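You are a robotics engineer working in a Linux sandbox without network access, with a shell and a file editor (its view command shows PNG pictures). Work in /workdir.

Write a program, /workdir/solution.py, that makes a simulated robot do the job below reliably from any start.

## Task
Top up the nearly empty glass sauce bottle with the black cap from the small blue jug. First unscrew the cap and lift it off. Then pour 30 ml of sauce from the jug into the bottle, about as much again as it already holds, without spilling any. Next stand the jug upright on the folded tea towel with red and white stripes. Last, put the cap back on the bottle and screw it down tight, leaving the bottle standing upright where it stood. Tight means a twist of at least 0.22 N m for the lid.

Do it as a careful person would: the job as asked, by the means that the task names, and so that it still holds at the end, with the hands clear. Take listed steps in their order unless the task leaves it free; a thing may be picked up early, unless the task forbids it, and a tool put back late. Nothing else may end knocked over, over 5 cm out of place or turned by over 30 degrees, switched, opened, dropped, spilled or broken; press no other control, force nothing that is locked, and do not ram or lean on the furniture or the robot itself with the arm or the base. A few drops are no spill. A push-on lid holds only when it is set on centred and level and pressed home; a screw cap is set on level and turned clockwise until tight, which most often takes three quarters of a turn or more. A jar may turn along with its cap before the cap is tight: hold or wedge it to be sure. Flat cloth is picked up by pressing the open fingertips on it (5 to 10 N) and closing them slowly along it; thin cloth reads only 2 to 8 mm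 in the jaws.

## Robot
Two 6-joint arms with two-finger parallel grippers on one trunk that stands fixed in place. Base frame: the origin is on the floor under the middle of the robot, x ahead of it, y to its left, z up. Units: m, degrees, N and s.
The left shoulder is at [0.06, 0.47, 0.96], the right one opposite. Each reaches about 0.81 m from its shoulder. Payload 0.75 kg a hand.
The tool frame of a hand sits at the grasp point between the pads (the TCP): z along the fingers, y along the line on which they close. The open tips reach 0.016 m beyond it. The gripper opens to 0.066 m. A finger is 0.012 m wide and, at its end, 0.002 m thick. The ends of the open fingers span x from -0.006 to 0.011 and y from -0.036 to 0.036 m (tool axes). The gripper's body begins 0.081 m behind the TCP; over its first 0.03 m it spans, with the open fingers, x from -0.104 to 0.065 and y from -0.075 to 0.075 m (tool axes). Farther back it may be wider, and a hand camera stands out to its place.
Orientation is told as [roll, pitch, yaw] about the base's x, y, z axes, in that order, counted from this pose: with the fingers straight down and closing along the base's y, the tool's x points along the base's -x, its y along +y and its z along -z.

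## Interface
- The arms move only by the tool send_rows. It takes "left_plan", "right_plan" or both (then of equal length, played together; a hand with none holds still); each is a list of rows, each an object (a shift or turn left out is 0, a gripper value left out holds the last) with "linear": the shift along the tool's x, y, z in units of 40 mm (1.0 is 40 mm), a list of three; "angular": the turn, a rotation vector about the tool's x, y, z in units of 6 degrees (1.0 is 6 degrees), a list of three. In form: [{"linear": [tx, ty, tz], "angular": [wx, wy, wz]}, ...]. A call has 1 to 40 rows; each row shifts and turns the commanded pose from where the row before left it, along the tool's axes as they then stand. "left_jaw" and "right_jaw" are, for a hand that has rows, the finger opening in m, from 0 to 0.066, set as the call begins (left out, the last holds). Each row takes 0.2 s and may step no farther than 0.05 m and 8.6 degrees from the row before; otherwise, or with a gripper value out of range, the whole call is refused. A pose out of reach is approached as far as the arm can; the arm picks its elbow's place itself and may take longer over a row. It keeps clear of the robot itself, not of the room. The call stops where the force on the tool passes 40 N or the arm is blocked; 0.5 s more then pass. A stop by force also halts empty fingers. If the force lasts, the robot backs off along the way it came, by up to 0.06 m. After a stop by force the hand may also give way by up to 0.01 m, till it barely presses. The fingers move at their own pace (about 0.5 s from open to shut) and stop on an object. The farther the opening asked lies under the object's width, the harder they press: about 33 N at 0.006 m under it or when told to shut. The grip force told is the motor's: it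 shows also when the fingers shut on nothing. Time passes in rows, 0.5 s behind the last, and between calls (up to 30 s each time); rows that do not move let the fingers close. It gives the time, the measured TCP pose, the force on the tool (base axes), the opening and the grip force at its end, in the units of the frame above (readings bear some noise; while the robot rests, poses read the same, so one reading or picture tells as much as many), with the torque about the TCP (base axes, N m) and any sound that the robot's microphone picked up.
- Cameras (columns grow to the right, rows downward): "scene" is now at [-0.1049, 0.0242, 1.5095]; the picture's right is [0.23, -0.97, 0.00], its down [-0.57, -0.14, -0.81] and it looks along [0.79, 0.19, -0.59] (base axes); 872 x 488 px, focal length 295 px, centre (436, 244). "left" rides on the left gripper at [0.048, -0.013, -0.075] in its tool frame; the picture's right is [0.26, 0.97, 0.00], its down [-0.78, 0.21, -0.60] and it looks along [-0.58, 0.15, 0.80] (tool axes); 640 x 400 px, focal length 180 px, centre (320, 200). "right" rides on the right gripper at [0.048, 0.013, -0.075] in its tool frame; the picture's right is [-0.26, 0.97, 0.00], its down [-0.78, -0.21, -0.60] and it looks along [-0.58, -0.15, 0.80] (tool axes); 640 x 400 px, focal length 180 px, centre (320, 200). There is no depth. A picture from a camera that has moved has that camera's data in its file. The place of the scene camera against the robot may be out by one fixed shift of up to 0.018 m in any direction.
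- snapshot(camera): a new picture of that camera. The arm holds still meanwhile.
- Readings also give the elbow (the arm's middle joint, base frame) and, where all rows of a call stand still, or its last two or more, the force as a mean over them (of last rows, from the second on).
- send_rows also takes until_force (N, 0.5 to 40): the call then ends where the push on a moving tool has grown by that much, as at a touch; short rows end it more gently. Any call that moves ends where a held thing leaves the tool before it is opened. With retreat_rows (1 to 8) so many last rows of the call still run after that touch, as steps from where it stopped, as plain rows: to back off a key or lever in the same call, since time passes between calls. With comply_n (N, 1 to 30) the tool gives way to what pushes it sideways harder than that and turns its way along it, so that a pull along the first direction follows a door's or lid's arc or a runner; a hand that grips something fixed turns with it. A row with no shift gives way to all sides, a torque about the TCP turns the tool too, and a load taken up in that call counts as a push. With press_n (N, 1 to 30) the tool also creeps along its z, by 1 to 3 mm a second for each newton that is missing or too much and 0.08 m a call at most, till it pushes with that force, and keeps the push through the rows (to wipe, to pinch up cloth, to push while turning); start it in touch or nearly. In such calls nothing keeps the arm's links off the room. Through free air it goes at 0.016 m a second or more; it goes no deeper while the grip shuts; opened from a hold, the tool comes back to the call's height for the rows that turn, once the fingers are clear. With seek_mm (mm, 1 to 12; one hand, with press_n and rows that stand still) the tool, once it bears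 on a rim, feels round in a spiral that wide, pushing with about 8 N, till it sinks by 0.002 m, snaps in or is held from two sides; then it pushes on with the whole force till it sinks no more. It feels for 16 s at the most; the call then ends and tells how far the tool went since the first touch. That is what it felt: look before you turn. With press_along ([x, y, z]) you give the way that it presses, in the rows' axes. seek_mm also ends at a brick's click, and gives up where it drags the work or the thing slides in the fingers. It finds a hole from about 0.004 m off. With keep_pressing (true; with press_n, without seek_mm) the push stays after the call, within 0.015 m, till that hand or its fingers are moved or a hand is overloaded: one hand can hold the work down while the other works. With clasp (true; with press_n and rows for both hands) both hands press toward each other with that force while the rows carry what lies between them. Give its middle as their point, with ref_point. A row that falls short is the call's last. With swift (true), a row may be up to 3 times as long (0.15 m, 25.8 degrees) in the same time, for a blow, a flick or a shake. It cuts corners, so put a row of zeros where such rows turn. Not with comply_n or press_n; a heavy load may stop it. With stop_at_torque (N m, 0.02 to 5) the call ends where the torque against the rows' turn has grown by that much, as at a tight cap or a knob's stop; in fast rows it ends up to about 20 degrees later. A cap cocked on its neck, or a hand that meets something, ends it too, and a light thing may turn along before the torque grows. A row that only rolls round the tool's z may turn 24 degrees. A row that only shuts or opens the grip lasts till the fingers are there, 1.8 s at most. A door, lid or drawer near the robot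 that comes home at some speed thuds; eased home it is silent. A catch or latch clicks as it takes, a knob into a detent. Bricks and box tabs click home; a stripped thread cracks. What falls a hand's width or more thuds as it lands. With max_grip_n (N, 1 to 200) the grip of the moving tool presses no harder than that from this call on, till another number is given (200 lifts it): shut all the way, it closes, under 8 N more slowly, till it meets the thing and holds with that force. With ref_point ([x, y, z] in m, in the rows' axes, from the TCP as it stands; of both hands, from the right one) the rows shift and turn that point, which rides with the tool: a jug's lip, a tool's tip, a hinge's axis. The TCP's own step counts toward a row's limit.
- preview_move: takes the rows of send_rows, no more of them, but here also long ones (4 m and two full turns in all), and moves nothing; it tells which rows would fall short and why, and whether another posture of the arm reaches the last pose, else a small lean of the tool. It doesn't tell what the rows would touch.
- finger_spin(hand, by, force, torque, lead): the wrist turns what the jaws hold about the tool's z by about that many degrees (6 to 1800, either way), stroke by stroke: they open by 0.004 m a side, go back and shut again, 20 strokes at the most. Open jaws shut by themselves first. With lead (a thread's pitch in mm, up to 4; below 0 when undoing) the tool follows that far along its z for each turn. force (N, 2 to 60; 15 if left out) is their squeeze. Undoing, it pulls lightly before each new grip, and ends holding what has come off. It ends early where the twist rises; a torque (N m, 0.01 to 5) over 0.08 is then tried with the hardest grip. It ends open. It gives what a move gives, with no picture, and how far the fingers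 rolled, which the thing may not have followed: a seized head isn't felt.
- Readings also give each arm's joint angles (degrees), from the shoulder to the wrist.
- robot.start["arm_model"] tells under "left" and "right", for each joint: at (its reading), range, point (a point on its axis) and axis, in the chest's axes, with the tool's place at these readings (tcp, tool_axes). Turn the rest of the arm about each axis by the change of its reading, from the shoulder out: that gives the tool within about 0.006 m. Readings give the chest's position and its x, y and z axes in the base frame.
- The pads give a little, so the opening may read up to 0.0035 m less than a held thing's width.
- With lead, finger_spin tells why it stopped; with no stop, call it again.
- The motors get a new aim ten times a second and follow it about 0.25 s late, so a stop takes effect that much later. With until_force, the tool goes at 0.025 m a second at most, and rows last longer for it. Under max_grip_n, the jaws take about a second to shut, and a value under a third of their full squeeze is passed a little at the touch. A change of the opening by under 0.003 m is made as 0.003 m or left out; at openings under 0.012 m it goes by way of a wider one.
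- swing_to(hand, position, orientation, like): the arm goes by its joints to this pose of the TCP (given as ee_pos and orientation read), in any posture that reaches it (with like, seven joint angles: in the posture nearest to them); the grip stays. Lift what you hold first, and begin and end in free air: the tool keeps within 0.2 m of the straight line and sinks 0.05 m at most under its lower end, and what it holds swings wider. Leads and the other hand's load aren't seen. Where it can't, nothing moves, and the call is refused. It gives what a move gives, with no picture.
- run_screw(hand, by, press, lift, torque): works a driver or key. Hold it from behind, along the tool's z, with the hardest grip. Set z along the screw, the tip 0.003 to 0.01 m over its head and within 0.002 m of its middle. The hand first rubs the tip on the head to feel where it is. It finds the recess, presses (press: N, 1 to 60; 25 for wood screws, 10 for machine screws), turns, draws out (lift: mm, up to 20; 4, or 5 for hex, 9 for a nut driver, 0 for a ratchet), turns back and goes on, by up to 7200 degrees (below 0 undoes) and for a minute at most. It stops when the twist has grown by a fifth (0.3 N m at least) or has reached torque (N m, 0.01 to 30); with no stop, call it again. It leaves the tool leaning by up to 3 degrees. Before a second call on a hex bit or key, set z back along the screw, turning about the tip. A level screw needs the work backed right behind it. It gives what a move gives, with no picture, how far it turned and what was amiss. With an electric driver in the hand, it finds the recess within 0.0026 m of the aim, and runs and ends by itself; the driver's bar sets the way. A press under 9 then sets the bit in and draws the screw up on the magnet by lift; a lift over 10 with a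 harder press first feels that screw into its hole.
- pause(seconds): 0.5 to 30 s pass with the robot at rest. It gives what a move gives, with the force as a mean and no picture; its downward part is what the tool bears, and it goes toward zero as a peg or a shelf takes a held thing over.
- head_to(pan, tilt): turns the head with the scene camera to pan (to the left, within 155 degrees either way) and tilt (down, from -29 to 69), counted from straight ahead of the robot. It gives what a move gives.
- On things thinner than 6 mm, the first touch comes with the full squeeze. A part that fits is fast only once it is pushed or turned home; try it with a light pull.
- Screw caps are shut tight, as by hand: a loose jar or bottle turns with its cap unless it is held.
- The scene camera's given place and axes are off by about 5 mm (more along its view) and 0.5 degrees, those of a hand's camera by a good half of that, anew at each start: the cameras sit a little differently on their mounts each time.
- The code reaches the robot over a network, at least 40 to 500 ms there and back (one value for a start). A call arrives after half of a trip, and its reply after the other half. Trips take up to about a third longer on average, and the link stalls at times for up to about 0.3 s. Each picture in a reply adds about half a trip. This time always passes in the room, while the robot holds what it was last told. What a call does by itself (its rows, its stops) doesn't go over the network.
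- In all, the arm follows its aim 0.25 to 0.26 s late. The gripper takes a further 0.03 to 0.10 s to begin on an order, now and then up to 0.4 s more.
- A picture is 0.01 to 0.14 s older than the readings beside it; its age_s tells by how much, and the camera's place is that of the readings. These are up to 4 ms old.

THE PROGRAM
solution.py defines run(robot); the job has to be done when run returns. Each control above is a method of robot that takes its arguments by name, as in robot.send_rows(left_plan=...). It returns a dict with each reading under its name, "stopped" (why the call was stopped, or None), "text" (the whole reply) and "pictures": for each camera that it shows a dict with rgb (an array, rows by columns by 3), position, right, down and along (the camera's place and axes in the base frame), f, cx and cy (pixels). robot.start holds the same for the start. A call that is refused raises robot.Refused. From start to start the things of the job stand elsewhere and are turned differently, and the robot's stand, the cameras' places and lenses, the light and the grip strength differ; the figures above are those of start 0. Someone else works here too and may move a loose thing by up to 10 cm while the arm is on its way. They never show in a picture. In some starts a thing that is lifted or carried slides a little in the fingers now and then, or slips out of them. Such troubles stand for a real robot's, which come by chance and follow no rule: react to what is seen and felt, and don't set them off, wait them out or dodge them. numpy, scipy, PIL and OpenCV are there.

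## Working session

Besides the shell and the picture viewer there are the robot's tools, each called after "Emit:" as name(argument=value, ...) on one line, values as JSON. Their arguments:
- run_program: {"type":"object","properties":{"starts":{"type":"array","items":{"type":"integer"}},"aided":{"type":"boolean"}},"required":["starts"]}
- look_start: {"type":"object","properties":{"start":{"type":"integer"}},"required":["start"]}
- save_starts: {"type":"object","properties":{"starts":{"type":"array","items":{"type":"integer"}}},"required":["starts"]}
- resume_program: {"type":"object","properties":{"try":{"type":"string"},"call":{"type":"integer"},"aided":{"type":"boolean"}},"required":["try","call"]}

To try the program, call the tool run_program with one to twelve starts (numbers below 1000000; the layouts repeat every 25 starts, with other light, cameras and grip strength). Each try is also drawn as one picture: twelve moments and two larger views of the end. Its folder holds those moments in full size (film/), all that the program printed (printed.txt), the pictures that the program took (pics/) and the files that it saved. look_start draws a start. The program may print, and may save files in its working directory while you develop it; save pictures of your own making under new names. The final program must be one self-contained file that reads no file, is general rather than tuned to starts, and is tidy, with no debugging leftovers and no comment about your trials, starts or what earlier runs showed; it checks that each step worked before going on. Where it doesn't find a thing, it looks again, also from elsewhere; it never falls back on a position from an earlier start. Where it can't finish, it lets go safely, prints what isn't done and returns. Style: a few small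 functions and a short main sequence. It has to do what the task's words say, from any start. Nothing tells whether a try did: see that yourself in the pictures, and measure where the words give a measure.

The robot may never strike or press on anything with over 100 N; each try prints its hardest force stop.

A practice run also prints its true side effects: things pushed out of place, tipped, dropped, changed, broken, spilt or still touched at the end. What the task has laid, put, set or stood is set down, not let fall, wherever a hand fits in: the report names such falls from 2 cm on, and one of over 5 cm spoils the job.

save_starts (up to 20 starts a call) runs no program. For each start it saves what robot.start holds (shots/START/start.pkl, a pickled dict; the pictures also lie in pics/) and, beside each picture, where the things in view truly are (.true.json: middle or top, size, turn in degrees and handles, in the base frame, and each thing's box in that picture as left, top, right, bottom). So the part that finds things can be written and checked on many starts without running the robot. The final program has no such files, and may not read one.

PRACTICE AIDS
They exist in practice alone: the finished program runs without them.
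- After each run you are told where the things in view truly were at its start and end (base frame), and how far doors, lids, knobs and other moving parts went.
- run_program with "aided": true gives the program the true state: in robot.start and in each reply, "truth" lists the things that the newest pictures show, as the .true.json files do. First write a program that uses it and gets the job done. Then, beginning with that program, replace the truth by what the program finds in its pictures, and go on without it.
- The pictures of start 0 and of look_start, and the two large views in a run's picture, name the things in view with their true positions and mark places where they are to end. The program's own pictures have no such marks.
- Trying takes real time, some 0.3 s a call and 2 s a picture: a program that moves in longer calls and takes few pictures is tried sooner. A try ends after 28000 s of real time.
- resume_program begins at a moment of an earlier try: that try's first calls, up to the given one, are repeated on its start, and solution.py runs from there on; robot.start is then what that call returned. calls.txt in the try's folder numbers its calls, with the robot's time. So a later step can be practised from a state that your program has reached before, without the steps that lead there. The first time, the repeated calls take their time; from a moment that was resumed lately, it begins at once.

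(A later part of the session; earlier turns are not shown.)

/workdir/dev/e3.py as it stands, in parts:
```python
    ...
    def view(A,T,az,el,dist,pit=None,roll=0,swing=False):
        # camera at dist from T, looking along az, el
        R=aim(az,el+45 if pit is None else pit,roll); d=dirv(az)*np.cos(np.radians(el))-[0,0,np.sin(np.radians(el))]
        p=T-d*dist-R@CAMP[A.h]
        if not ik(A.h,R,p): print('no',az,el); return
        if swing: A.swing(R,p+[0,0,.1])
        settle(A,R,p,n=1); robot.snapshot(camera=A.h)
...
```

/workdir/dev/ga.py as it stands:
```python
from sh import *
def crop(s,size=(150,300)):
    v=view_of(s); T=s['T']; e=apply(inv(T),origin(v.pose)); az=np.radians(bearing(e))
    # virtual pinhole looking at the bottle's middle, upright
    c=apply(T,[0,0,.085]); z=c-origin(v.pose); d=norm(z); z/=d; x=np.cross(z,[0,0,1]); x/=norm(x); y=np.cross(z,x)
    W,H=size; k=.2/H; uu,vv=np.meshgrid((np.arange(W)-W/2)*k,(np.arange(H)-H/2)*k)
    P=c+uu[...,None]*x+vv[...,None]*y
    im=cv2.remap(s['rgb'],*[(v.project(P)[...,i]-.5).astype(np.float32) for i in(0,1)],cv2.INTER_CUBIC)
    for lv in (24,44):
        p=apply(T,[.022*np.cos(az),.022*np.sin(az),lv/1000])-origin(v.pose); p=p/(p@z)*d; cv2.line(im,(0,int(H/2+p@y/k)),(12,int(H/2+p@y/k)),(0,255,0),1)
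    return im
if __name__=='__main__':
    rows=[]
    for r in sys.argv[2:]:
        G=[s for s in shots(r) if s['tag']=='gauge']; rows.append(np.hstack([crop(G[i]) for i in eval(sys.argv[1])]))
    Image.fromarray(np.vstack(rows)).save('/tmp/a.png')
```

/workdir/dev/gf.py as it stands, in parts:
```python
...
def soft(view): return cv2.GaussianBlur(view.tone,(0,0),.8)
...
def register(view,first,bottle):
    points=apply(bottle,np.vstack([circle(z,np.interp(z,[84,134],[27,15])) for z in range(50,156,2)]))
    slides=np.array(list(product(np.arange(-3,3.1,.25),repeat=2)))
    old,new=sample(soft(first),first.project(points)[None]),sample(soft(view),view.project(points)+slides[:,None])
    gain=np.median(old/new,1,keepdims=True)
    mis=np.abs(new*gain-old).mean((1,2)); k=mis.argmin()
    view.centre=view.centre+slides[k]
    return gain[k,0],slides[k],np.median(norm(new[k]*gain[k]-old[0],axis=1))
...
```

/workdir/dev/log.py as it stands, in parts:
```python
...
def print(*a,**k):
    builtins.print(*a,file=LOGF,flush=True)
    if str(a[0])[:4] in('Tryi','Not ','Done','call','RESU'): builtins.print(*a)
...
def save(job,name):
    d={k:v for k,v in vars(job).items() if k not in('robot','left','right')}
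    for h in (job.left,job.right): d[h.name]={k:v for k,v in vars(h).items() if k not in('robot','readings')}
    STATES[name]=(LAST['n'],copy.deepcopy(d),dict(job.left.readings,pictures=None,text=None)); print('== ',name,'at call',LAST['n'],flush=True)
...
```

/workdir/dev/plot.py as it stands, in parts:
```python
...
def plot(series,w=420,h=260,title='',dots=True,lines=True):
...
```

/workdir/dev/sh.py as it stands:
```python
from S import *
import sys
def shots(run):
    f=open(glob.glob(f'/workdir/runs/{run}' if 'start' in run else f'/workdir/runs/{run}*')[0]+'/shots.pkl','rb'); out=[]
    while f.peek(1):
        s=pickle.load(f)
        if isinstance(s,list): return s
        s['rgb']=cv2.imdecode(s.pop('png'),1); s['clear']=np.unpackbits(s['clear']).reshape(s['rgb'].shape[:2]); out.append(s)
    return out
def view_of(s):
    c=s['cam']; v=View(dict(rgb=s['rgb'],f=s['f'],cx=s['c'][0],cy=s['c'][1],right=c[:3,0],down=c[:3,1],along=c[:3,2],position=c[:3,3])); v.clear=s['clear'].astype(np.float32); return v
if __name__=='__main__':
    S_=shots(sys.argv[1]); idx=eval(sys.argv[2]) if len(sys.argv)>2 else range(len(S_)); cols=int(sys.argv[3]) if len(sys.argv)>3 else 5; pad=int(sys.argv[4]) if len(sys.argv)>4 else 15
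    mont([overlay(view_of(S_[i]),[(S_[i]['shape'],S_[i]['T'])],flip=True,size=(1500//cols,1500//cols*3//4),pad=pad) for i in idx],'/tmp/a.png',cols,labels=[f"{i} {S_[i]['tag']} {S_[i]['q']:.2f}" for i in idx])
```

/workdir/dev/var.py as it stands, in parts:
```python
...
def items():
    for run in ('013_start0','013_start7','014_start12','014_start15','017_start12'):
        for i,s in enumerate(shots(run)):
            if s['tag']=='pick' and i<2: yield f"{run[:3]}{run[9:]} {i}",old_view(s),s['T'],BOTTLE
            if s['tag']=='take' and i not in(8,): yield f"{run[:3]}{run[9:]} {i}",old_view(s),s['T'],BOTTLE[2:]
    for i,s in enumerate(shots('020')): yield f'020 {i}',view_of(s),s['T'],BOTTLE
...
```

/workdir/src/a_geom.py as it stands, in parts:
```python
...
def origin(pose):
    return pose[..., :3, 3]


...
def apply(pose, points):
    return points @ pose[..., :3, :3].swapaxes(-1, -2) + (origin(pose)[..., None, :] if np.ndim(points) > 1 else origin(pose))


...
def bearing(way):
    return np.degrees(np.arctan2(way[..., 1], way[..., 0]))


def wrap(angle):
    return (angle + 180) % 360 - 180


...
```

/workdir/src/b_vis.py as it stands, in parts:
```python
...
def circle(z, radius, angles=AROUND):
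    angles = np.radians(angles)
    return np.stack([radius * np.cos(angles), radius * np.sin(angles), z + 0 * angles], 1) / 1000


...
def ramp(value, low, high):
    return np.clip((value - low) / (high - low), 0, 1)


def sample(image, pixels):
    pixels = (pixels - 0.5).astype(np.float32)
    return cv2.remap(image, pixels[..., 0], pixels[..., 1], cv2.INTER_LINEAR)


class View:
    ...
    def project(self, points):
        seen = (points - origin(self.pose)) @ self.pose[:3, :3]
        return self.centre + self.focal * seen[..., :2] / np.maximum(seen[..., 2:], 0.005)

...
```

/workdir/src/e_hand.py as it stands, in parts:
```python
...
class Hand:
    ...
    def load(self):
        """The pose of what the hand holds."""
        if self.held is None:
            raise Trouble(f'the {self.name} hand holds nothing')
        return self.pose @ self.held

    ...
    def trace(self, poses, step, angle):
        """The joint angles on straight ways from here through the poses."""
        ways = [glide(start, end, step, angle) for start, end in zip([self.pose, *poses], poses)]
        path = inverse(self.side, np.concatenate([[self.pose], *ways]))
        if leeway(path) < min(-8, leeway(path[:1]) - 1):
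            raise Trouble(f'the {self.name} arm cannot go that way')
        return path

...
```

View /tmp/a.png

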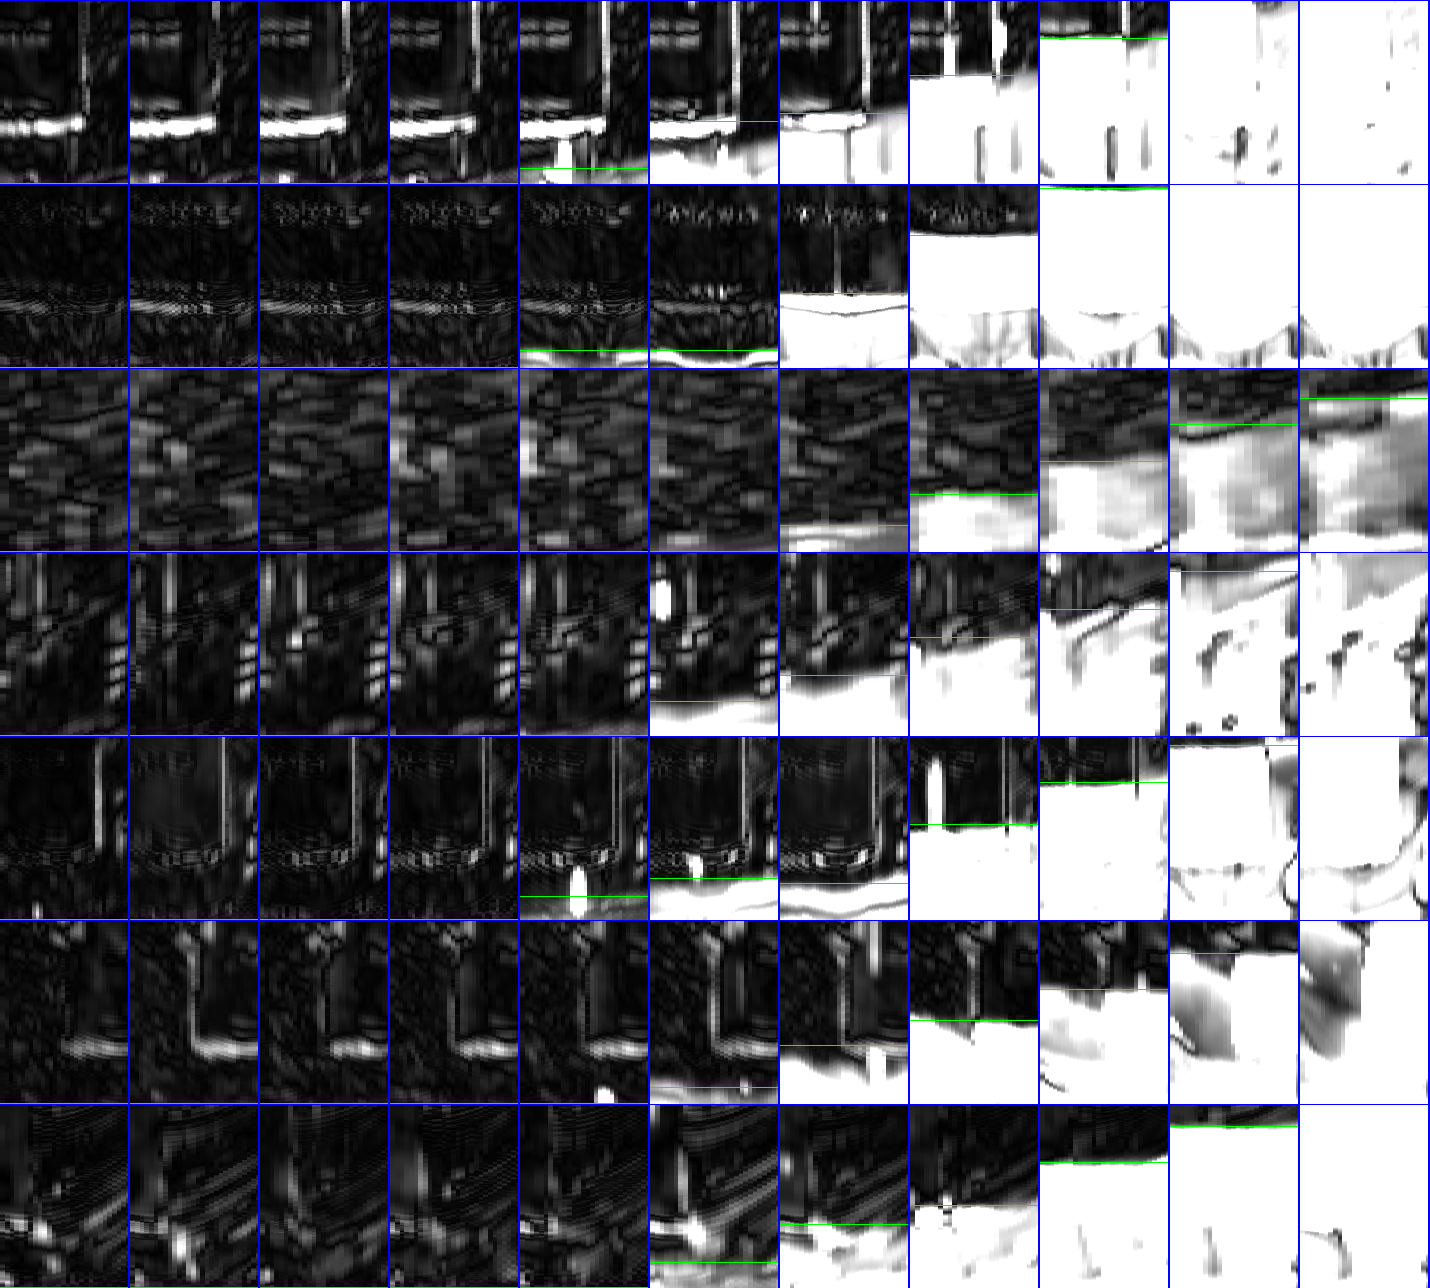

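```bash
cd /workdir/dev; export OMP_NUM_THREADS=1 OPENBLAS_NUM_THREADS=1; cat > gg.py <<'EOF'
from ga import *
D=pickle.load(open('/tmp/gauges.pkl','rb')); rows=[]
for k,idx in (('12',range(4,9)),('47',range(4,9))):
    G=D[k]; T=pickle.load(open(f'../runs/032_start{k}/trace.pkl','rb'))
    for t in T:
        if G[idx[0]]['n']<=t['n']<=G[idx[-1]]['n']:
            if 'clock' not in t: print('   PIC',t['n'],list(t.keys())[4:]); continue
            j=[x for x in t['truth'] if x['name']=='cream jug'][0]; R=rpy(t['right_orientation'],t['right_ee_pos'])
            print(t['n'],t['name'],t['clock'],j['tilt'],j['centre'],np.round(t['right_joint angles'],1),np.round(t['right_ft_force']))
    r=[]
    for i in idx:
        s=G[i]; v=view_of(s); Tt=s['T']; c=apply(Tt,[0,0,.11]); z=c-origin(v.pose); d=norm(z); z/=d; x=np.cross(z,[0,0,1]); x/=norm(x); y=np.cross(z,x)
        uu,vv=np.meshgrid((np.arange(300)-150)*.0005,(np.arange(500)-250)*.0005); P=c+uu[...,None]*x+vv[...,None]*y
        r.append(np.clip(cv2.remap(s['rgb'],*[(v.project(P)[...,i]-.5).astype(np.float32) for i in(0,1)],cv2.INTER_CUBIC)*1.5,0,255).astype(np.uint8))
    rows.append(np.hstack(r))
Image.fromarray(np.vstack(rows)).save('/tmp/a.png')
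EOF
python3 gg.py
```

```text
   PIC 143 ['stopped', 'taken', 'truth']
144 send_rows 447.7 47 [0.381, -0.047, 1.107] [ 37.6   8.4   0.   84.2  62.8  62.5 -60.5] [ 3.  1. -4.]
145 pause 448.9 47 [0.381, -0.047, 1.107] [ 37.6   8.4   0.   84.2  62.8  62.5 -60.5] [ 3.  2. -3.]
   PIC 146 ['stopped', 'taken', 'truth']
147 send_rows 452.5 51 [0.379, -0.048, 1.112] [ 37.1   9.2   0.   82.2  63.2  65.  -56.7] [-12.  -7. -11.]
148 send_rows 454.2 51 [0.383, -0.046, 1.111] [ 36.9  10.    0.   81.3  63.4  65.1 -56.7] [ 2.  1. -3.]
149 send_rows 455.9 51 [0.38, -0.045, 1.105] [ 37.2  10.    0.   82.1  63.4  64.8 -56.8] [ 7.  6. -2.]
150 send_rows 457.6 51 [0.381, -0.047, 1.107] [ 36.9   9.8   0.   82.1  63.4  65.  -56.8] [ 6.  3. -6.]
151 pause 458.8 51 [0.381, -0.047, 1.107] [ 37.    9.7   0.   82.1  63.4  65.  -56.8] [ 6.  2. -6.]
   PIC 152 ['stopped', 'taken', 'truth']
153 send_rows 462.3 54 [0.381, -0.05, 1.12] [ 36.2  10.1   0.   79.4  63.6  67.4 -52.7] [-1. -1. -6.]
154 send_rows 464.0 54 [0.381, -0.046, 1.116] [ 36.4  10.9   0.   79.   63.9  67.8 -53. ] [-4. -2. -7.]
155 pause 465.2 54 [0.381, -0.046, 1.116] [ 36.4  10.9   0.   79.   63.9  67.8 -53. ] [-4. -3. -7.]
   PIC 156 ['stopped', 'taken', 'truth']
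157 send_rows 469.1 58 [0.381, -0.046, 1.123] [ 35.7  12.1   0.   76.3  64.7  70.1 -49.3] [-13.  -8. -12.]
158 send_rows 470.9 58 [0.384, -0.046, 1.118] [ 35.7  12.6   0.   76.4  64.6  69.7 -49.3] [ 2.  1. -2.]
159 send_rows 472.5 58 [0.383, -0.047, 1.118] [ 35.7  12.6   0.   76.4  64.7  70.  -49.3] [-4. -2. -9.]
160 send_rows 474.2 58 [0.384, -0.046, 1.119] [ 35.7  12.6   0.   76.5  64.7  69.7 -49.3] [10.  7.  0.]
161 pause 475.4 58 [0.384, -0.047, 1.119] [ 35.7  12.5   0.   76.5  64.7  69.7 -49.3] [ 9.  6. -2.]
   PIC 162 ['stopped', 'taken', 'truth']
   PIC 214 ['stopped', 'taken', 'truth']
215 send_rows 737.5 47 [0.278, -0.105, 1.106] [ 37.7  -9.8   0.  109.5  71.   66.7 -76.2] [-7. -2. -8.]
216 pause 739.0 47 [0.278, -0.105, 1.106] [ 37.7  -9.8   0.  109.5  71.   66.8 -76.2] [-6. -2. -9.]
   PIC 217 ['stopped', 'taken', 'truth']
218 send_rows 742.8 51 [0.28, -0.104, 1.11] [ 37.3  -8.6   0.  107.2  70.6  68.7 -71.6] [-1.  1. -5.]
219 pause 744.2 51 [0.28, -0.104, 1.11] [ 37.2  -8.6   0.  107.1  70.6  68.8 -71.6] [-1.  1. -6.]
   PIC 220 ['stopped', 'taken', 'truth']
221 send_rows 748.5 54 [0.281, -0.104, 1.115] [ 36.6  -7.3   0.  104.6  70.4  71.2 -67.6] [ 3.  2. -3.]
222 send_rows 750.5 55 [0.279, -0.104, 1.114] [ 36.8  -7.5   0.  105.1  70.6  71.  -67.6] [ 5.  1. -5.]
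223 pause 752.0 55 [0.279, -0.104, 1.114] [ 36.8  -7.5   0.  105.1  70.6  70.9 -67.6] [ 5.  1. -4.]
   PIC 224 ['stopped', 'taken', 'truth']
225 send_rows 756.2 58 [0.28, -0.104, 1.121] [ 36.4  -6.7   0.  102.8  70.4  72.8 -63.3] [ 5.  3. -1.]
226 pause 757.7 58 [0.28, -0.104, 1.121] [ 36.4  -6.7   0.  102.8  70.4  72.8 -63.3] [ 6.  4. -2.]
   PIC 227 ['stopped', 'taken', 'truth']
```

View /tmp/a.png

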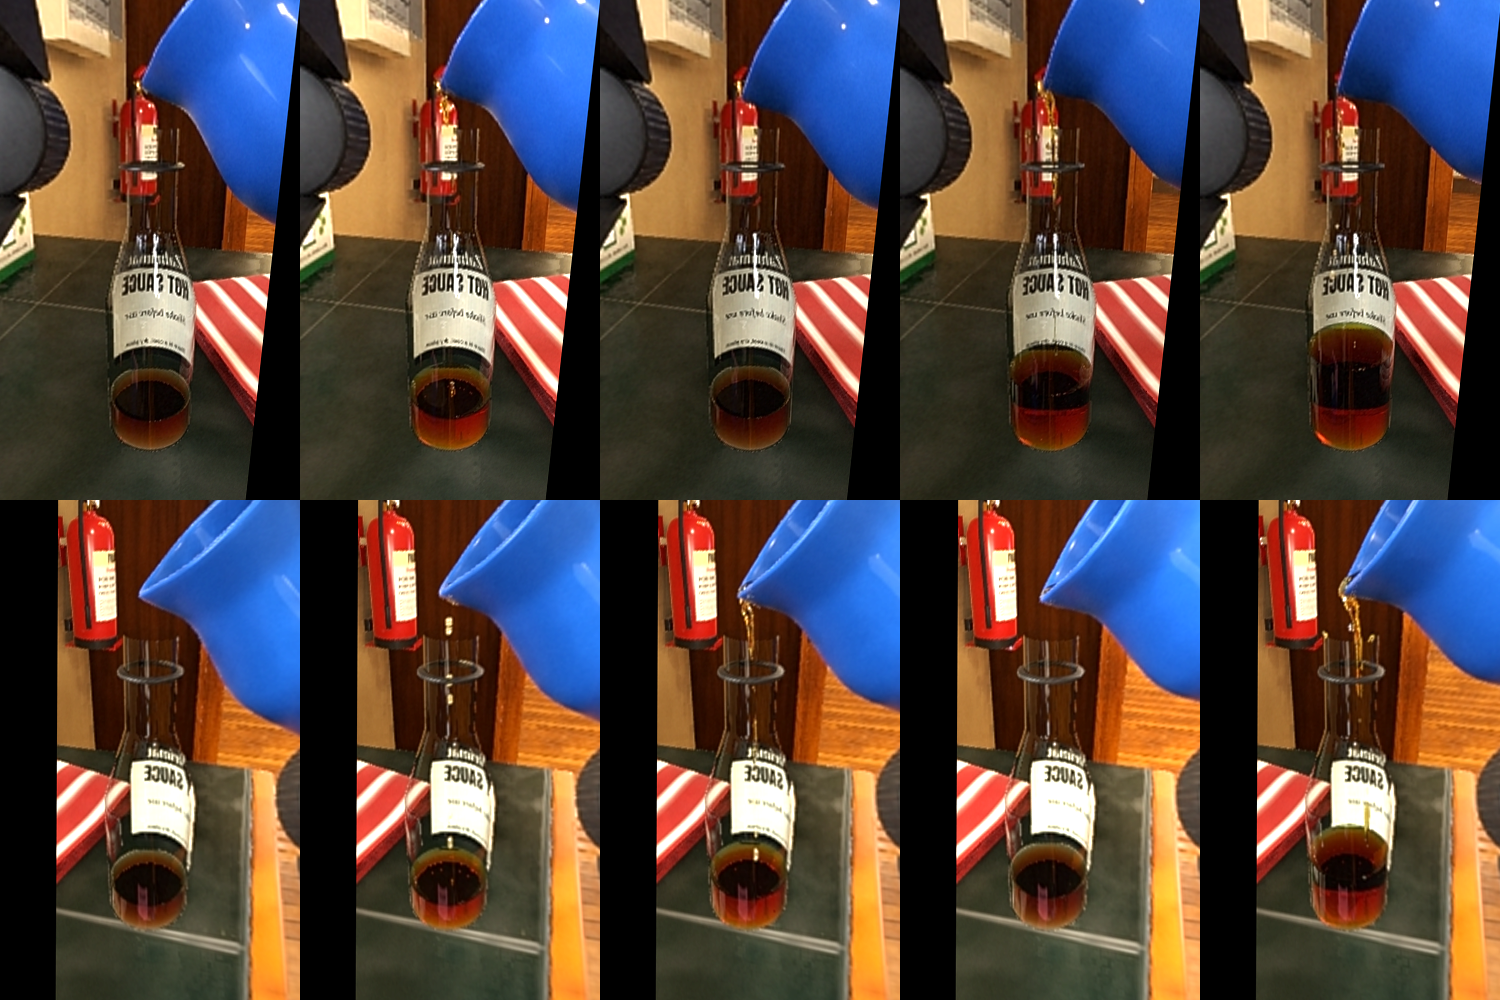

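```bash
cd /workdir/dev; export OMP_NUM_THREADS=1 OPENBLAS_NUM_THREADS=1; cat > gh.py <<'EOF'
from ga import *
D=pickle.load(open('/tmp/gauges.pkl','rb')); rows=[]
def wide(s,W=170,H=400,k=.0006,zc=.1):
    v=view_of(s); Tt=s['T']; c=apply(Tt,[0,0,zc]); z=c-origin(v.pose); d=norm(z); z/=d; x=np.cross(z,[0,0,1]); x/=norm(x); y=np.cross(z,x)
    uu,vv=np.meshgrid((np.arange(W)-W/2)*k,(np.arange(H)-H/2)*k); P=c+uu[...,None]*x+vv[...,None]*y
    return np.clip(cv2.remap(s['rgb'],*[(v.project(P)[...,i]-.5).astype(np.float32) for i in(0,1)],cv2.INTER_CUBIC)*1.5,0,255).astype(np.uint8)
if __name__=='__main__':
  for k in ('12','47'):
    rows.append(np.hstack([wide(s) for s in D[k][8:17]]))
  Image.fromarray(np.vstack(rows)).save('/tmp/a.png')
EOF
python3 gh.py
```

```text
(no output)
```

View /tmp/a.png

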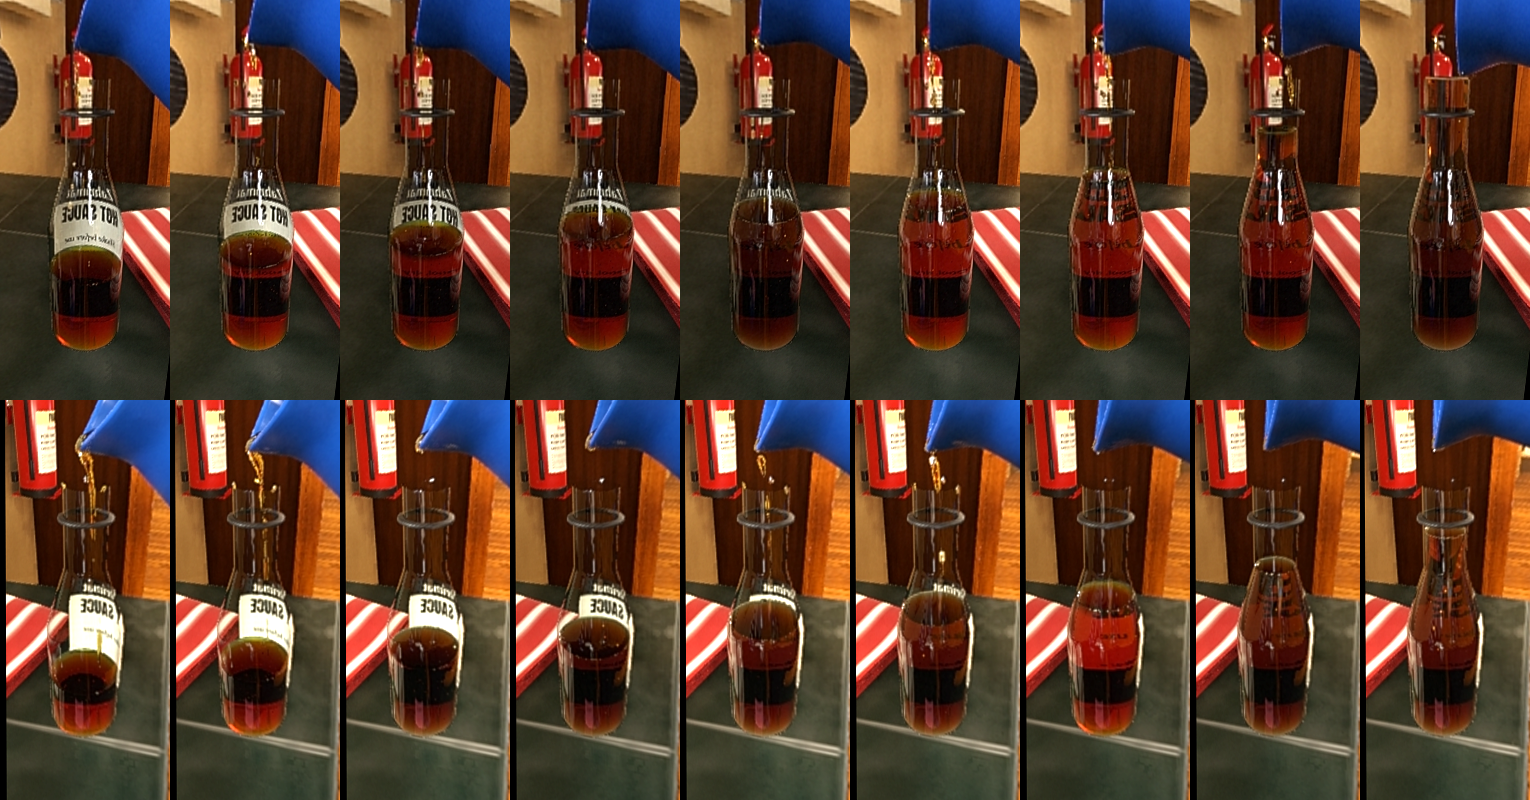

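```bash
cd /workdir/dev; export OMP_NUM_THREADS=1 OPENBLAS_NUM_THREADS=1; cat > gi.py <<'EOF'
from gf import *
import matplotlib; matplotlib.use('Agg'); import matplotlib.pyplot as plt
prof=np.array([(0,26.4),(16,32.5),(36.6,37.3),(59.4,33.4),(77.3,28.8),(91.5,29.8),(100,30.4)])
X,Y,Z=np.mgrid[-40:42:1.,-40:40:1.,0.5:100:1.]
for wall in (2,3.5):
    ins=(np.hypot(X,Y)<np.interp(Z,*prof.T)-wall+np.interp(Z,[77,91.5,100],[0,6.7,8.2])*np.exp(-(np.degrees(np.arctan2(Y,X))/18.4)**2))&(Z>wall+1)
    P=np.stack([X[ins],Z[ins]],1); V=lambda t:(((P-[37.5,100])@[-np.sin(np.radians(t)),np.cos(np.radians(t))])<0).sum()/1000
    print(wall,[(t,round(V(t))) for t in range(30,91,5)])
rad=lambda z:np.interp(z,[0,84,109.7,133.8,168],[22,22,17.5,9.9,10]); vol=lambda l:sum(np.pi*rad(z+.25)**2*.5 for z in np.arange(24,l,.5))/1000
def g3(view,first,bottle,gain,noise):
    levels=np.arange(24,165,.5); eye=apply(inv(bottle),origin(view.pose))
    sight=np.linspace(-60,60,41); arc=bearing(eye)+180+sight; arc=arc[np.abs(wrap(bearing(eye)-sight))>82]
    points=apply(bottle,np.array([circle(level,rad(level),arc) for level in levels]))
    d=norm(sample(soft(view),view.project(points))*gain-sample(soft(first),first.project(points)),axis=2)
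    return levels[np.cumsum(ramp(d,.8,1.6).mean(1)-.4).argmax()]
plt.figure(figsize=(12,8))
for k,G in D.items():
    first=view_of(G[0]); pts=[]
    for i,s in enumerate(G[1:]):
        v=view_of(s); gain,sl,noise=register(v,first,G[0]['T']) if i<9 else (gain,sl,noise); v.centre=first.centre+sl; pts.append((s['true'],vol(g3(v,first,G[0]['T'],gain,noise))))
    plt.plot(*np.array(pts).T,'o-',label=k)
ts=np.arange(46,90,2); plt.plot(ts,[V(46)-V(t) for t in ts],'k--'); plt.legend(); plt.grid(); plt.savefig('/tmp/a.png',dpi=90)
EOF
python3 gi.py 2>&1 | grep -v -i warn
```

```text
Traceback (most recent call last):
  File "/workdir/dev/gi.py", line 2, in <module>
    import matplotlib; matplotlib.use('Agg'); import matplotlib.pyplot as plt
    ^^^^^^^^^^^^^^^^^
ModuleNotFoundError: No module named 'matplotlib'
```

View /tmp/a.png

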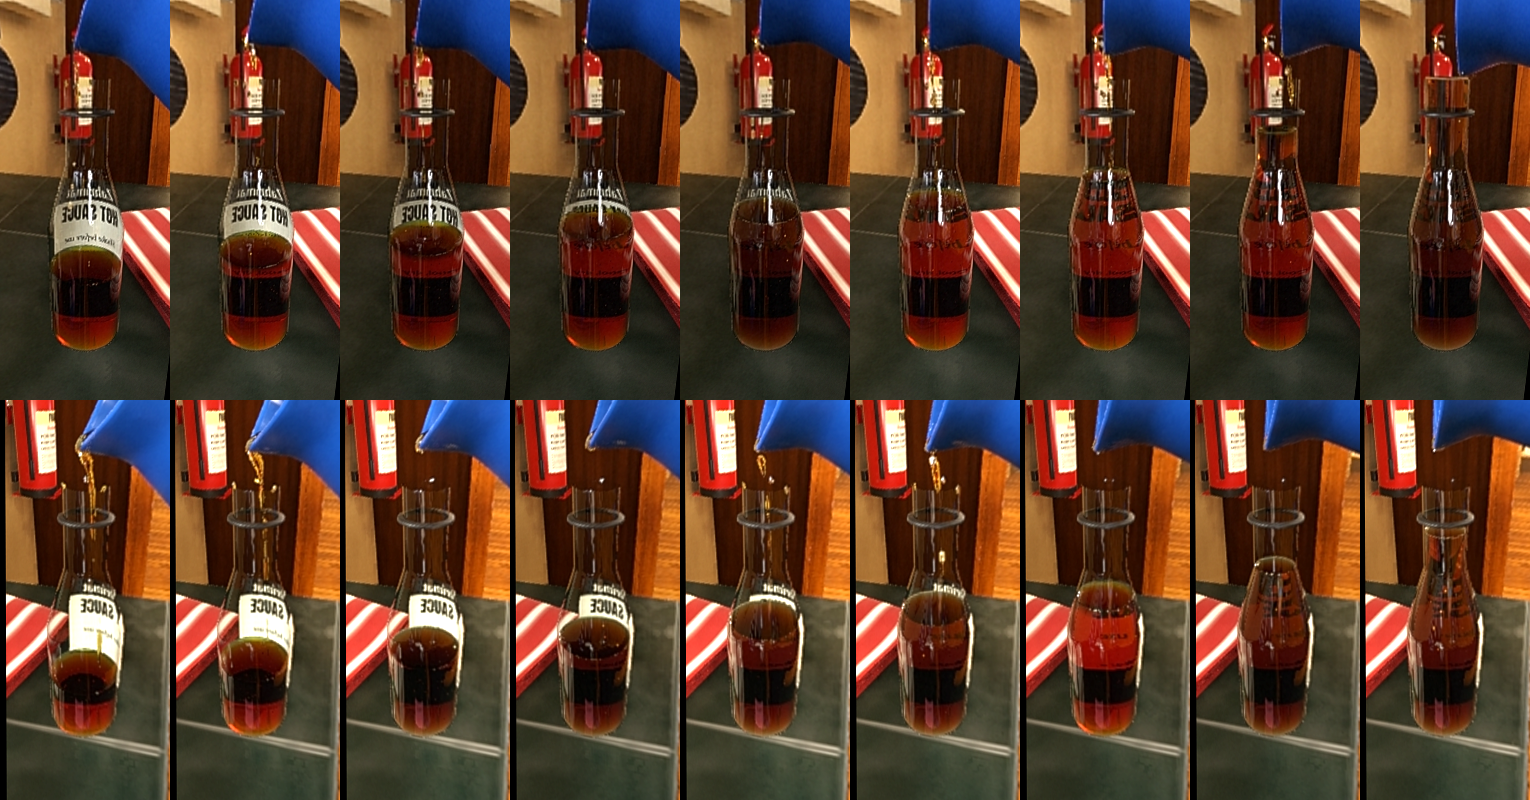

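```bash
cd /workdir/dev; export OMP_NUM_THREADS=1 OPENBLAS_NUM_THREADS=1; sed -i '/matplotlib/d; /^plt.figure/d; /^ts=np/d' gi.py; sed -i "s/    plt.plot(.*/    print(k,*[f'{t}:{v:.0f}({V(46)-V(t):.0f})' for t,v in pts[3:]])/" gi.py; python3 gi.py 2>&1 | grep -v -i "warn\|gain="
```

```text
2 [(30, 233), (35, 220), (40, 204), (45, 185), (50, 160), (55, 133), (60, 103), (65, 74), (70, 48), (75, 27), (80, 10), (85, 1), (90, 0)]
3.5 [(30, 207), (35, 196), (40, 181), (45, 165), (50, 142), (55, 117), (60, 89), (65, 63), (70, 40), (75, 21), (80, 7), (85, 0), (90, 0)]
10 44:0(-8) 47:6(4) 51:23(22) 54:26(37) 58:41(59) 61:55(75) 65:136(96) 68:106(110) 72:134(127) 75:137(138) 79:133(150) 82:141(156) 86:147(159)
12 43:0(-12) 47:5(4) 51:5(22) 54:27(37) 58:49(59) 62:68(81) 65:103(96) 69:103(115) 72:105(127) 76:112(141) 79:128(150) 83:147(157) 86:147(159)
3 41:0(-19) 44:0(-8) 47:0(4) 51:9(22) 54:21(37) 58:33(59) 61:43(75) 62:59(81) 64:67(91) 66:75(101) 68:75(110) 70:88(119) 73:100(131) 75:107(138) 77:111(144) 79:119(150) 82:130(156) 84:138(158) 85:146(159)
39 43:0(-12) 46:0(0) 50:12(17) 54:22(37) 57:36(53) 60:48(70) 64:62(91) 67:75(106) 70:89(119) 73:111(131) 77:114(144) 80:133(152) 83:147(157)
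47 44:0(-8) 47:0(4) 51:14(22) 55:12(42) 58:35(59) 61:51(75) 65:65(96) 68:81(110) 72:99(127) 75:109(138) 79:117(150) 82:133(156) 86:140(159)
6 42:0(-16) 46:0(0) 49:5(13) 52:15(27) 56:30(48) 60:43(70) 63:76(86) 66:74(101) 70:84(119) 73:96(131) 76:111(141) 80:120(152) 83:135(157)
7 43:0(-12) 46:0(0) 49:8(13) 53:23(32) 56:30(48) 60:47(70) 63:62(86) 67:81(106) 71:124(123) 74:126(134) 78:124(147) 81:136(154) 84:147(158)
```

```bash
cd /workdir/runs; ls | tr '\n' ' '; echo; grep -l -i "level\|gauge" */printed.txt | tr '\n' ' '; echo; for r in 029_start6 029_start7; do grep -i "level\|gauge\|tilt" $r/printed.txt | cut -c1-150 | head -24; done
```

```text
003_start3 004_start7 005_start19 005_start28 005_start3 006_start28 006_start3 007_start28 007_start3 008_start0 008_start6 009_start32 009_start7 010_start0 010_start3 010_start7 011_start0 012_start0 012_start7 013_start0 013_start7 014_start12 014_start15 015_start12 016_start12 017_start12 018_start12 019_start12 020_start0 021_start0 022_start0 023_start0 023_start12 024_start0 025_start16 025_start3 025_start6 026_start16 026_start3 026_start6 027_start0 027_start1 027_start16 027_start2 027_start4 027_start5 027_start8 027_start9 028_start11 028_start21 028_start22 028_start28 028_start3 029_start0 029_start1 029_start11 029_start13 029_start2 029_start4 029_start6 029_start7 030_start0 030_start1 030_start13 030_start7 031_start0 031_start1 031_start10 031_start12 031_start14 031_start16 031_start17 031_start18 031_start21 031_start24 031_start3 031_start5 032_start0 032_start10 032_start12 032_start15 032_start16 032_start21 032_start3 032_start34 032_start39 032_start47 032_start6 032_start7 
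017_start12/printed.txt 019_start12/printed.txt 
```

```bash
cd /workdir/runs; for r in 008_start0 008_start6 009_start32 009_start7 029_start6 029_start7 029_start0 029_start1 029_start13 028_start3; do echo "## $r $(ls $r | tr '\n' ' ' | cut -c1-120) pics $(ls $r/pics | wc -l)"; done; head -40 009_start32/printed.txt | cut -c1-160; grep -n "pour" 029_start6/printed.txt | cut -c1-140 | head -30
```

```text
## 008_start0 calls.txt film film.png log.pkl pics printed.txt solution.py  pics 16
## 008_start6 calls.txt film film.png log.pkl pics printed.txt solution.py  pics 28
## 009_start32 calls.txt film film.png log.pkl pics printed.txt solution.py  pics 36
## 009_start7 calls.txt film film.png log.pkl pics printed.txt solution.py  pics 36
## 029_start6 calls.txt film film.png pics printed.txt shots.pkl solution.py states.pkl times.txt  pics 114
## 029_start7 calls.txt film film.png pics printed.txt shots.pkl solution.py states.pkl times.txt  pics 146
## 029_start0 calls.txt film film.png pics printed.txt shots.pkl solution.py states.pkl times.txt  pics 58
## 029_start1 calls.txt film film.png pics printed.txt shots.pkl solution.py states.pkl times.txt  pics 56
## 029_start13 calls.txt film film.png pics printed.txt shots.pkl solution.py states.pkl times.txt  pics 58
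## 028_start3 calls.txt film film.png pics printed.txt shots.pkl solution.py states.pkl times.txt  pics 52
MODE (35, [-0.064, 0, 0.081], 40, 0.036)
  go left [2.4, 3.7] [  9.  30.  74.  62.  96. -62.]
jug [0.5384 0.1537 0.9288] [-0.7 -0.1  4.8] 0.75
  go left [2.2, 0.8] [ 12.  32.  71.  64.  91. -59.]
jug [0.5367 0.1525 0.9269] [-2.7 -0.1  6.9] 0.76
  go left [2.2, 1.6, 2.6, 1.3] [ 14.  30.  77.  66.  86. -63.]
  go left [3.2, 1.3] [ 18.  31.  78.  68.  82. -63.]
32.5
shut w 0.0088 true [0.508, 0.14, 0.968] -172.0 11 read [0.537 0.155 0.977] 2.7
lift w 0.0088 true [0.507, 0.14, 0.983] -172.0 10 read [0.536 0.155 0.994] 2.1
lift w 0.0088 true [0.509, 0.14, 1.025] -171.0 10 read [0.537 0.155 1.037] 2.3
there w 0.0088 true [0.377, 0.073, 1.046] -135.0 9 read [0.391 0.105 1.054] 0.3
10 w 0.0088 true [0.372, 0.065, 1.052] -136.0 14 read [0.386 0.098 1.056] 10.5
20 w 0.0088 true [0.367, 0.06, 1.065] -136.0 22 read [0.382 0.093 1.065] 20.7
30 w 0.0088 true [0.364, 0.057, 1.083] -137.0 30 read [0.379 0.089 1.079] 29.8
35 w 0.0088 true [0.364, 0.056, 1.087] -136.0 36 read [0.378 0.088 1.081] 35.1
40 w 0.0088 true [0.363, 0.055, 1.094] -136.0 40 read [0.377 0.086 1.086] 39.8
45 w 0.0088 true [0.364, 0.055, 1.1] -136.0 46 read [0.377 0.086 1.09 ] 45.3
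50 w 0.0088 true [0.364, 0.055, 1.109] -136.0 50 read [0.376 0.085 1.097] 50.0
55 w 0.0088 true [0.363, 0.056, 1.116] -136.0 56 read [0.375 0.085 1.103] 55.7
60 w 0.0088 true [0.366, 0.059, 1.122] -135.0 60 read [0.377 0.087 1.108] 60.3
65 w 0.0085 true [0.367, 0.059, 1.132] -136.0 65 read [0.377 0.086 1.116] 65.1
70 w 0.0085 true [0.37, 0.062, 1.137] -136.0 69 read [0.379 0.088 1.12 ] 69.8
75 w 0.0085 true [0.372, 0.064, 1.143] -134.0 74 read [0.38  0.089 1.125] 74.6
80 w 0.0085 true [0.375, 0.067, 1.15] -131.0 80 read [0.382 0.091 1.13 ] 80.4
85 w 0.0085 true [0.379, 0.07, 1.152] -124.0 84 read [0.384 0.093 1.132] 85.1
[ 31.56344015   2.36328662 112.00073106 132.74117084  60.18224152
 -15.21868789]
65:==  pour at call 172
66:[173] #36 pour/fetch_jug/seek scene q0.58 [347. -61.] 93 
68:[176] #37 pour/fetch_jug q0.63 [ -3 -23  18] [ 0 -2 -1] 
69:[179] #38 pour/fetch_jug q0.52 [-12   5  -3] [-1  0 -1] 
70:[181] #39 pour/fetch_jug q0.43 [0 0 0] [ 0  0 -3] 
71:[184] pour/fetch_jug right grip 0.009 hot s[383 116 999]y-130.0t0 cream[353 -87 965]y-91.0t0 lid[ 296  472 1149]y160.0t4
72:[187] #40 pour/fetch_jug/check q0.32 [ 5 -4 -1] [ 5 -3 -1] 
73:[192] #41 pour/seek scene q0.37 [377. 118.] 134 
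74:[196] #42 pour/watch q0.27 [-8 -3  7] [ 1 -2  2] 
75:[199] #43 pour/watch q0.25 [ 1 -3 -4] [0 0 1] 
76:[205] #44 pour/trickle q0.15 [0 0 0] [0 0 0] 
77:[205] #45 pour/trickle q0.15 [0 0 0] [0 0 0] 
78:Trying to pour 30 ml into the bottle: the left hand does not see its thing where it should be.
79:==  pour at call 212
80:[213] #46 pour/seek scene q0.36 [377. 118.] 134 
81:[217] #47 pour/watch q0.26 [-9 -2  6] [ 1 -3  2] 
82:[219] #48 pour/watch q0.25 [ 1 -4 -4] [0 0 1] 
83:[219] #49 pour/watch q0.27 [ 4  0 -3] [-4  3  2] 
84:[225] #50 pour/trickle q0.15 [0 0 0] [0 0 0] 
85:[225] #51 pour/trickle q0.15 [0 0 0] [0 0 0] 
86:Trying to pour 30 ml into the bottle: the left hand does not see its thing where it should be.
87:==  pour at call 232
88:[233] #52 pour/seek scene q0.37 [377. 118.] 134 
89:[237] #53 pour/watch q0.28 [-6  0  8] [-2  0  3] 
90:[239] #54 pour/watch q0.28 [ 2 -2 -2] [-1  1  2] 
91:[246] #55 pour/trickle q0.15 [0 0 0] [0 0 0] 
92:[246] #56 pour/trickle q0.15 [0 0 0] [0 0 0] 
93:Trying to pour 30 ml into the bottle: the left hand does not see its thing where it should be.
94:==  pour at call 253
95:[254] #57 pour/seek scene q0.37 [377. 118.] 134 
```

```bash
cd /workdir/runs; for r in 008_start0 008_start6 009_start32 009_start7; do echo "## $r"; tail -22 $r/printed.txt | cut -c1-110 | tr '\n' '|' | cut -c1-900; echo; done; grep -n "trickle\|Trying\|== " 029_start7/printed.txt | cut -c1-120 | sed -n 5,60p; grep -n "def gauge" -A18 029_start7/solution.py
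```

```text
## 008_start0
MODE (45, [0, 0, 0.085], 0, 0)|  go left [1.1, 0.9] [ 53.  -1. 100. -42.  58.  69.]|jug [0.4972 0.1764 0.9236] [ 0.1 -0.1 -2.3] 0.99|  go left [3.1, 1.6] [ 48.   6.  96. -40.  52.  65.]|jug [0.4982 0.1777 0.9224] [ 0.  -1.9 -2.1] 0.99|  go left [2.3, 2.0, 2.1, 2.1] [ 47.   8.  98. -45.  47.  68.]|  go left [2.2, 2.6] [ 45.  13.  96. -46.  44.  69.]|32.8|shut w 0.0606 true [0.482, 0.188, 0.965] -180.0 0 read [0.497 0.178 0.972] 1.9 [ 11.6 -12.6  -0.8]|STOP stopped in row 6 (left hand): the held thing left the tool; the commanded pose is now the measured one|  go left [3.1] [ 45.  10.  88. -39.  52.  58.]|lift w 0.0 true [0.482, 0.19, 0.965] -179.0 0 read [0.497 0.177 1.035] 2.0 [1.3 0.9 0.4]|  go left [2.7, 1.8] [ 31.   3.  93.  42.  64. -72.]|there w 0.0 true [0.482, 0.19, 0.965] -179.0 0 read [0.381 0.138 1.049] 0.2 [15.  -8.4  3.1]|  go right [3.6, 1.2] [60.  7. 95.  0. 27. -1.]|10 w 0

## 008_start6

## 009_start32
  go left [3.2, 1.3] [ 18.  31.  78.  68.  82. -63.]|32.5|shut w 0.0088 true [0.508, 0.14, 0.968] -172.0 11 read [0.537 0.155 0.977] 2.7|lift w 0.0088 true [0.507, 0.14, 0.983] -172.0 10 read [0.536 0.155 0.994] 2.1|lift w 0.0088 true [0.509, 0.14, 1.025] -171.0 10 read [0.537 0.155 1.037] 2.3|there w 0.0088 true [0.377, 0.073, 1.046] -135.0 9 read [0.391 0.105 1.054] 0.3|10 w 0.0088 true [0.372, 0.065, 1.052] -136.0 14 read [0.386 0.098 1.056] 10.5|20 w 0.0088 true [0.367, 0.06, 1.065] -136.0 22 read [0.382 0.093 1.065] 20.7|30 w 0.0088 true [0.364, 0.057, 1.083] -137.0 30 read [0.379 0.089 1.079] 29.8|35 w 0.0088 true [0.364, 0.056, 1.087] -136.0 36 read [0.378 0.088 1.081] 35.1|40 w 0.0088 true [0.363, 0.055, 1.094] -136.0 40 read [0.377 0.086 1.086] 39.8|45 w 0.0088 true [0.364, 0.055, 1.1] -136.0 46 read [0.377 0.086 1.09 ] 45.3|50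 w 0.0088 true [0.364, 0.055, 1.109] -136.0 50 read 

## 009_start7
  go left [3.2, 1.6, 2.6, 2.3] [ 20.  15.  93.  50.  61. -88.]|  go left [4.3, 3.6] [ 23.  18.  93.  51.  57. -88.]|26.3|shut w 0.0 true [0.502, 0.144, 0.965] -163.0 0 read [0.533 0.158 0.972] 1.8|lift w 0.0 true [0.502, 0.144, 0.965] -163.0 0 read [0.534 0.158 0.994] 1.9|lift w 0.0 true [0.502, 0.144, 0.965] -163.0 0 read [0.534 0.158 1.033] 1.8|there w 0.0 true [0.502, 0.144, 0.965] -163.0 0 read [0.393 0.102 1.051] 0.4|10 w 0.0 true [0.502, 0.144, 0.965] -163.0 0 read [0.386 0.099 1.055] 9.8|20 w 0.0 true [0.502, 0.144, 0.965] -163.0 0 read [0.383 0.093 1.067] 19.8|30 w 0.0 true [0.502, 0.144, 0.965] -163.0 0 read [0.378 0.09  1.075] 30.1|35 w 0.0 true [0.502, 0.144, 0.965] -163.0 0 read [0.378 0.088 1.081] 35.3|40 w 0.0 true [0.502, 0.144, 0.965] -163.0 0 read [0.377 0.088 1.085] 40.2|45 w 0.0 true [0.502, 0.144, 0.965] -163.0 0 read [0.375 0.086 1.09 ] 45.8|50 w 0.0 true [0.502, 0.1

38:==  pour at call 120
49:[151] #29 pour/trickle q0.42 [ 2 15 -3] [-5  7  3] 
51:[155] #30 pour/trickle q0.34 [0 0 4] [ 0 -1  0] 
53:[160] #31 pour/trickle q0.38 [-1  1 -2] [ 0 -1  0] 
55:[165] #32 pour/trickle q0.39 [-1  0  0] [0 0 0] 
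57:[169] #33 pour/trickle q0.39 [0 0 2] [0 0 0] 
59:[172] #34 pour/trickle q0.39 [ 0 -1  0] [0 0 0] 
61:[175] #35 pour/trickle q0.39 [-1 -1  0] [0 0 0] 
63:[179] #36 pour/trickle q0.41 [ 0 -2  1] [0 0 0] 
65:[184] #37 pour/trickle q0.44 [0 0 0] [0 0 0] 
67:[187] #38 pour/trickle q0.46 [0 0 1] [0 0 0] 
69:[190] #39 pour/trickle q0.46 [0 0 0] [0 0 0] 
71:[196] #40 pour/trickle q0.47 [0 0 0] [ 0 -1 -1] 
73:[202] #41 pour/trickle q0.51 [0 0 1] [0 0 0] 
75:[206] #42 pour/trickle q0.49 [0 0 0] [0 0 0] 
77:[209] #43 pour/trickle q0.52 [0 0 0] [0 0 0] 
79:[212] #44 pour/trickle q0.48 [0 0 1] [0 0 0] 
81:==  rest_jug at call 227
87:==  screw_on at call 250
104:Trying to put the cap back on and screw it tight: the cap is not tight.
106:==  screw_on at call 306
118:==  return_bottle at call 329
122:Trying to stand the bottle where it stood: the left hand does not see its thing where it should be.
124:==  return_bottle at call 338
427:def gauge(view, bottle):
428-    """How many millimetres over the bottle's foot the sauce ends, on the wall that is far from the camera."""
429-    levels, eye = np.arange(12, 75, 0.2), apply(inv(bottle), view.pose[:3, 3])
430-    arc = bearing(-eye) + np.linspace(-45, 45, 31)
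431-    pixels = view.project(apply(bottle, [circle(level, 22, arc) for level in levels]))
432-    label = view.silhouette([piece for part in BOTTLE[2:4] for piece in part.pieces
433-                             if piece[:, :2].mean(0) @ eye[:2] > 0], bottle)
434-    shown = sample(view.clear * (1 - cv2.dilate(label, disc(2))), pixels)
435-    amber = (sample(view.colours['amber'], pixels) * shown).sum(1) / (shown.sum(1) + 2)
436-    drop = -gaussian_filter1d(amber, 5, order=1)
437-    return levels[drop.argmax()]
438-
439-
440-# ---------------------------------------------------------------- the counter
441-
442-COUNTER, CELL = 0.915, 0.005
443-GRID = np.stack(np.mgrid[0.2:0.9:CELL, -0.6:0.7:CELL, COUNTER:1], -1)[:, :, 0]
444-
445-
```

```bash
cd /workdir/runs; sed -n 46,81p 029_start7/printed.txt | grep -v "trickle q" | cut -c1-150; ls 029_start7/pics | grep png | sed -n 26,50p | tr '\n' ' '; sed -n '149,156p;207,215p' 029_start7/calls.txt | cut -c1-100
```

```text
[139] #26 pour/seek scene q0.35 [448.  38.] -131 
[143] #27 pour/watch q0.37 [ 8 -3 15] [-2 -2 -5] 
[145] #28 pour/watch q0.37 [ 0  0 -1] [ 0  0 -1] 
pour 21.6 30.0 lip [-29.2  14.9  73.1] [-7.7 23.6  2.4] next 23.5
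pour 22.0 29.4 lip [ 0.1 -0.9 44.8] [ 0.7 22.5 -0.3] next 27.0
pour 21.4 30.3 lip [-1.7 -1.5 17.2] [ 0.4 26.  -0.5] next 30.5
pour 21.4 30.3 lip [-2.   0.1 17.5] [ 0.3 30.5 -0.1] next 34.0
pour 21.4 30.3 lip [ 0.6 -0.5 18.6] [ 0.2 33.8 -0.1] next 37.5
pour 21.4 30.3 lip [ 0.3 -0.9 14.9] [ 0.1 37.7 -0.1] next 41.0
pour 21.4 30.3 lip [-0.1 -1.8 14.4] [ 0.3 41.  -0.1] next 44.5
pour 21.2 30.6 lip [-1.4 -2.2 14.8] [-0.1 44.4  0.1] next 48.0
pour 21.2 30.6 lip [-1.8 -0.6 14.2] [ 0.3 48.2 -0.1] next 51.5
pour 24.2 26.1 lip [-0.5  0.4 14.1] [ 0.3 51.2 -0.5] next 55.0
pour 36.6 7.4 lip [-0.6  1.5 13.2] [ 0.1 55.  -0. ] next 57.56395348837212
pour 36.4 7.7 lip [-2.1  2.1 15.9] [ 1.  57.3  0.1] next 60.23325581395355
pour 36.6 7.4 lip [-1.7 -0.5 14.2] [ 0.3 60.4  0.1] next 62.79720930232567
pour 36.2 8.0 lip [-2.9  0.9 13.1] [ 0.  62.9  0.3] next 65.57186046511639
pour 37.2 6.4 lip [-2.3  1.3 14. ] [ 0.2 65.5  0.3] next 67.8197674418606
pour 39.4 3.1 lip [-1.8  1.  14.4] [-0.2 67.9  0.5] next 68.90883720930249
==  rest_jug at call 227
152_right.png 156_right.png 158_right.png 164_right.png 169_scene.png 173_left.png 176_left.png 182_left.png 187_left.png 192_left.png 197_left.png 201_left.png 205_left.png 208_left.png 212_left.png 217_left.png 221_left.png 224_left.png 230_left.png 237_left.png 241_left.png 244_left.png 247_left.png 251_left.png 265_scene.png 149 443.8 s send_rows
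150 445.5 s send_rows
151 445.7 s snapshot
152 452.7 s send_rows
153 454.4 s send_rows
154 455.6 s pause
155 455.8 s snapshot
156 459.1 s send_rows
207 541.8 s send_rows
208 544.0 s pause
209 544.2 s snapshot
210 547.2 s send_rows
211 549.4 s pause
212 549.6 s snapshot
213 552.4 s send_rows
214 554.0 s send_rows
215 556.3 s pause
```

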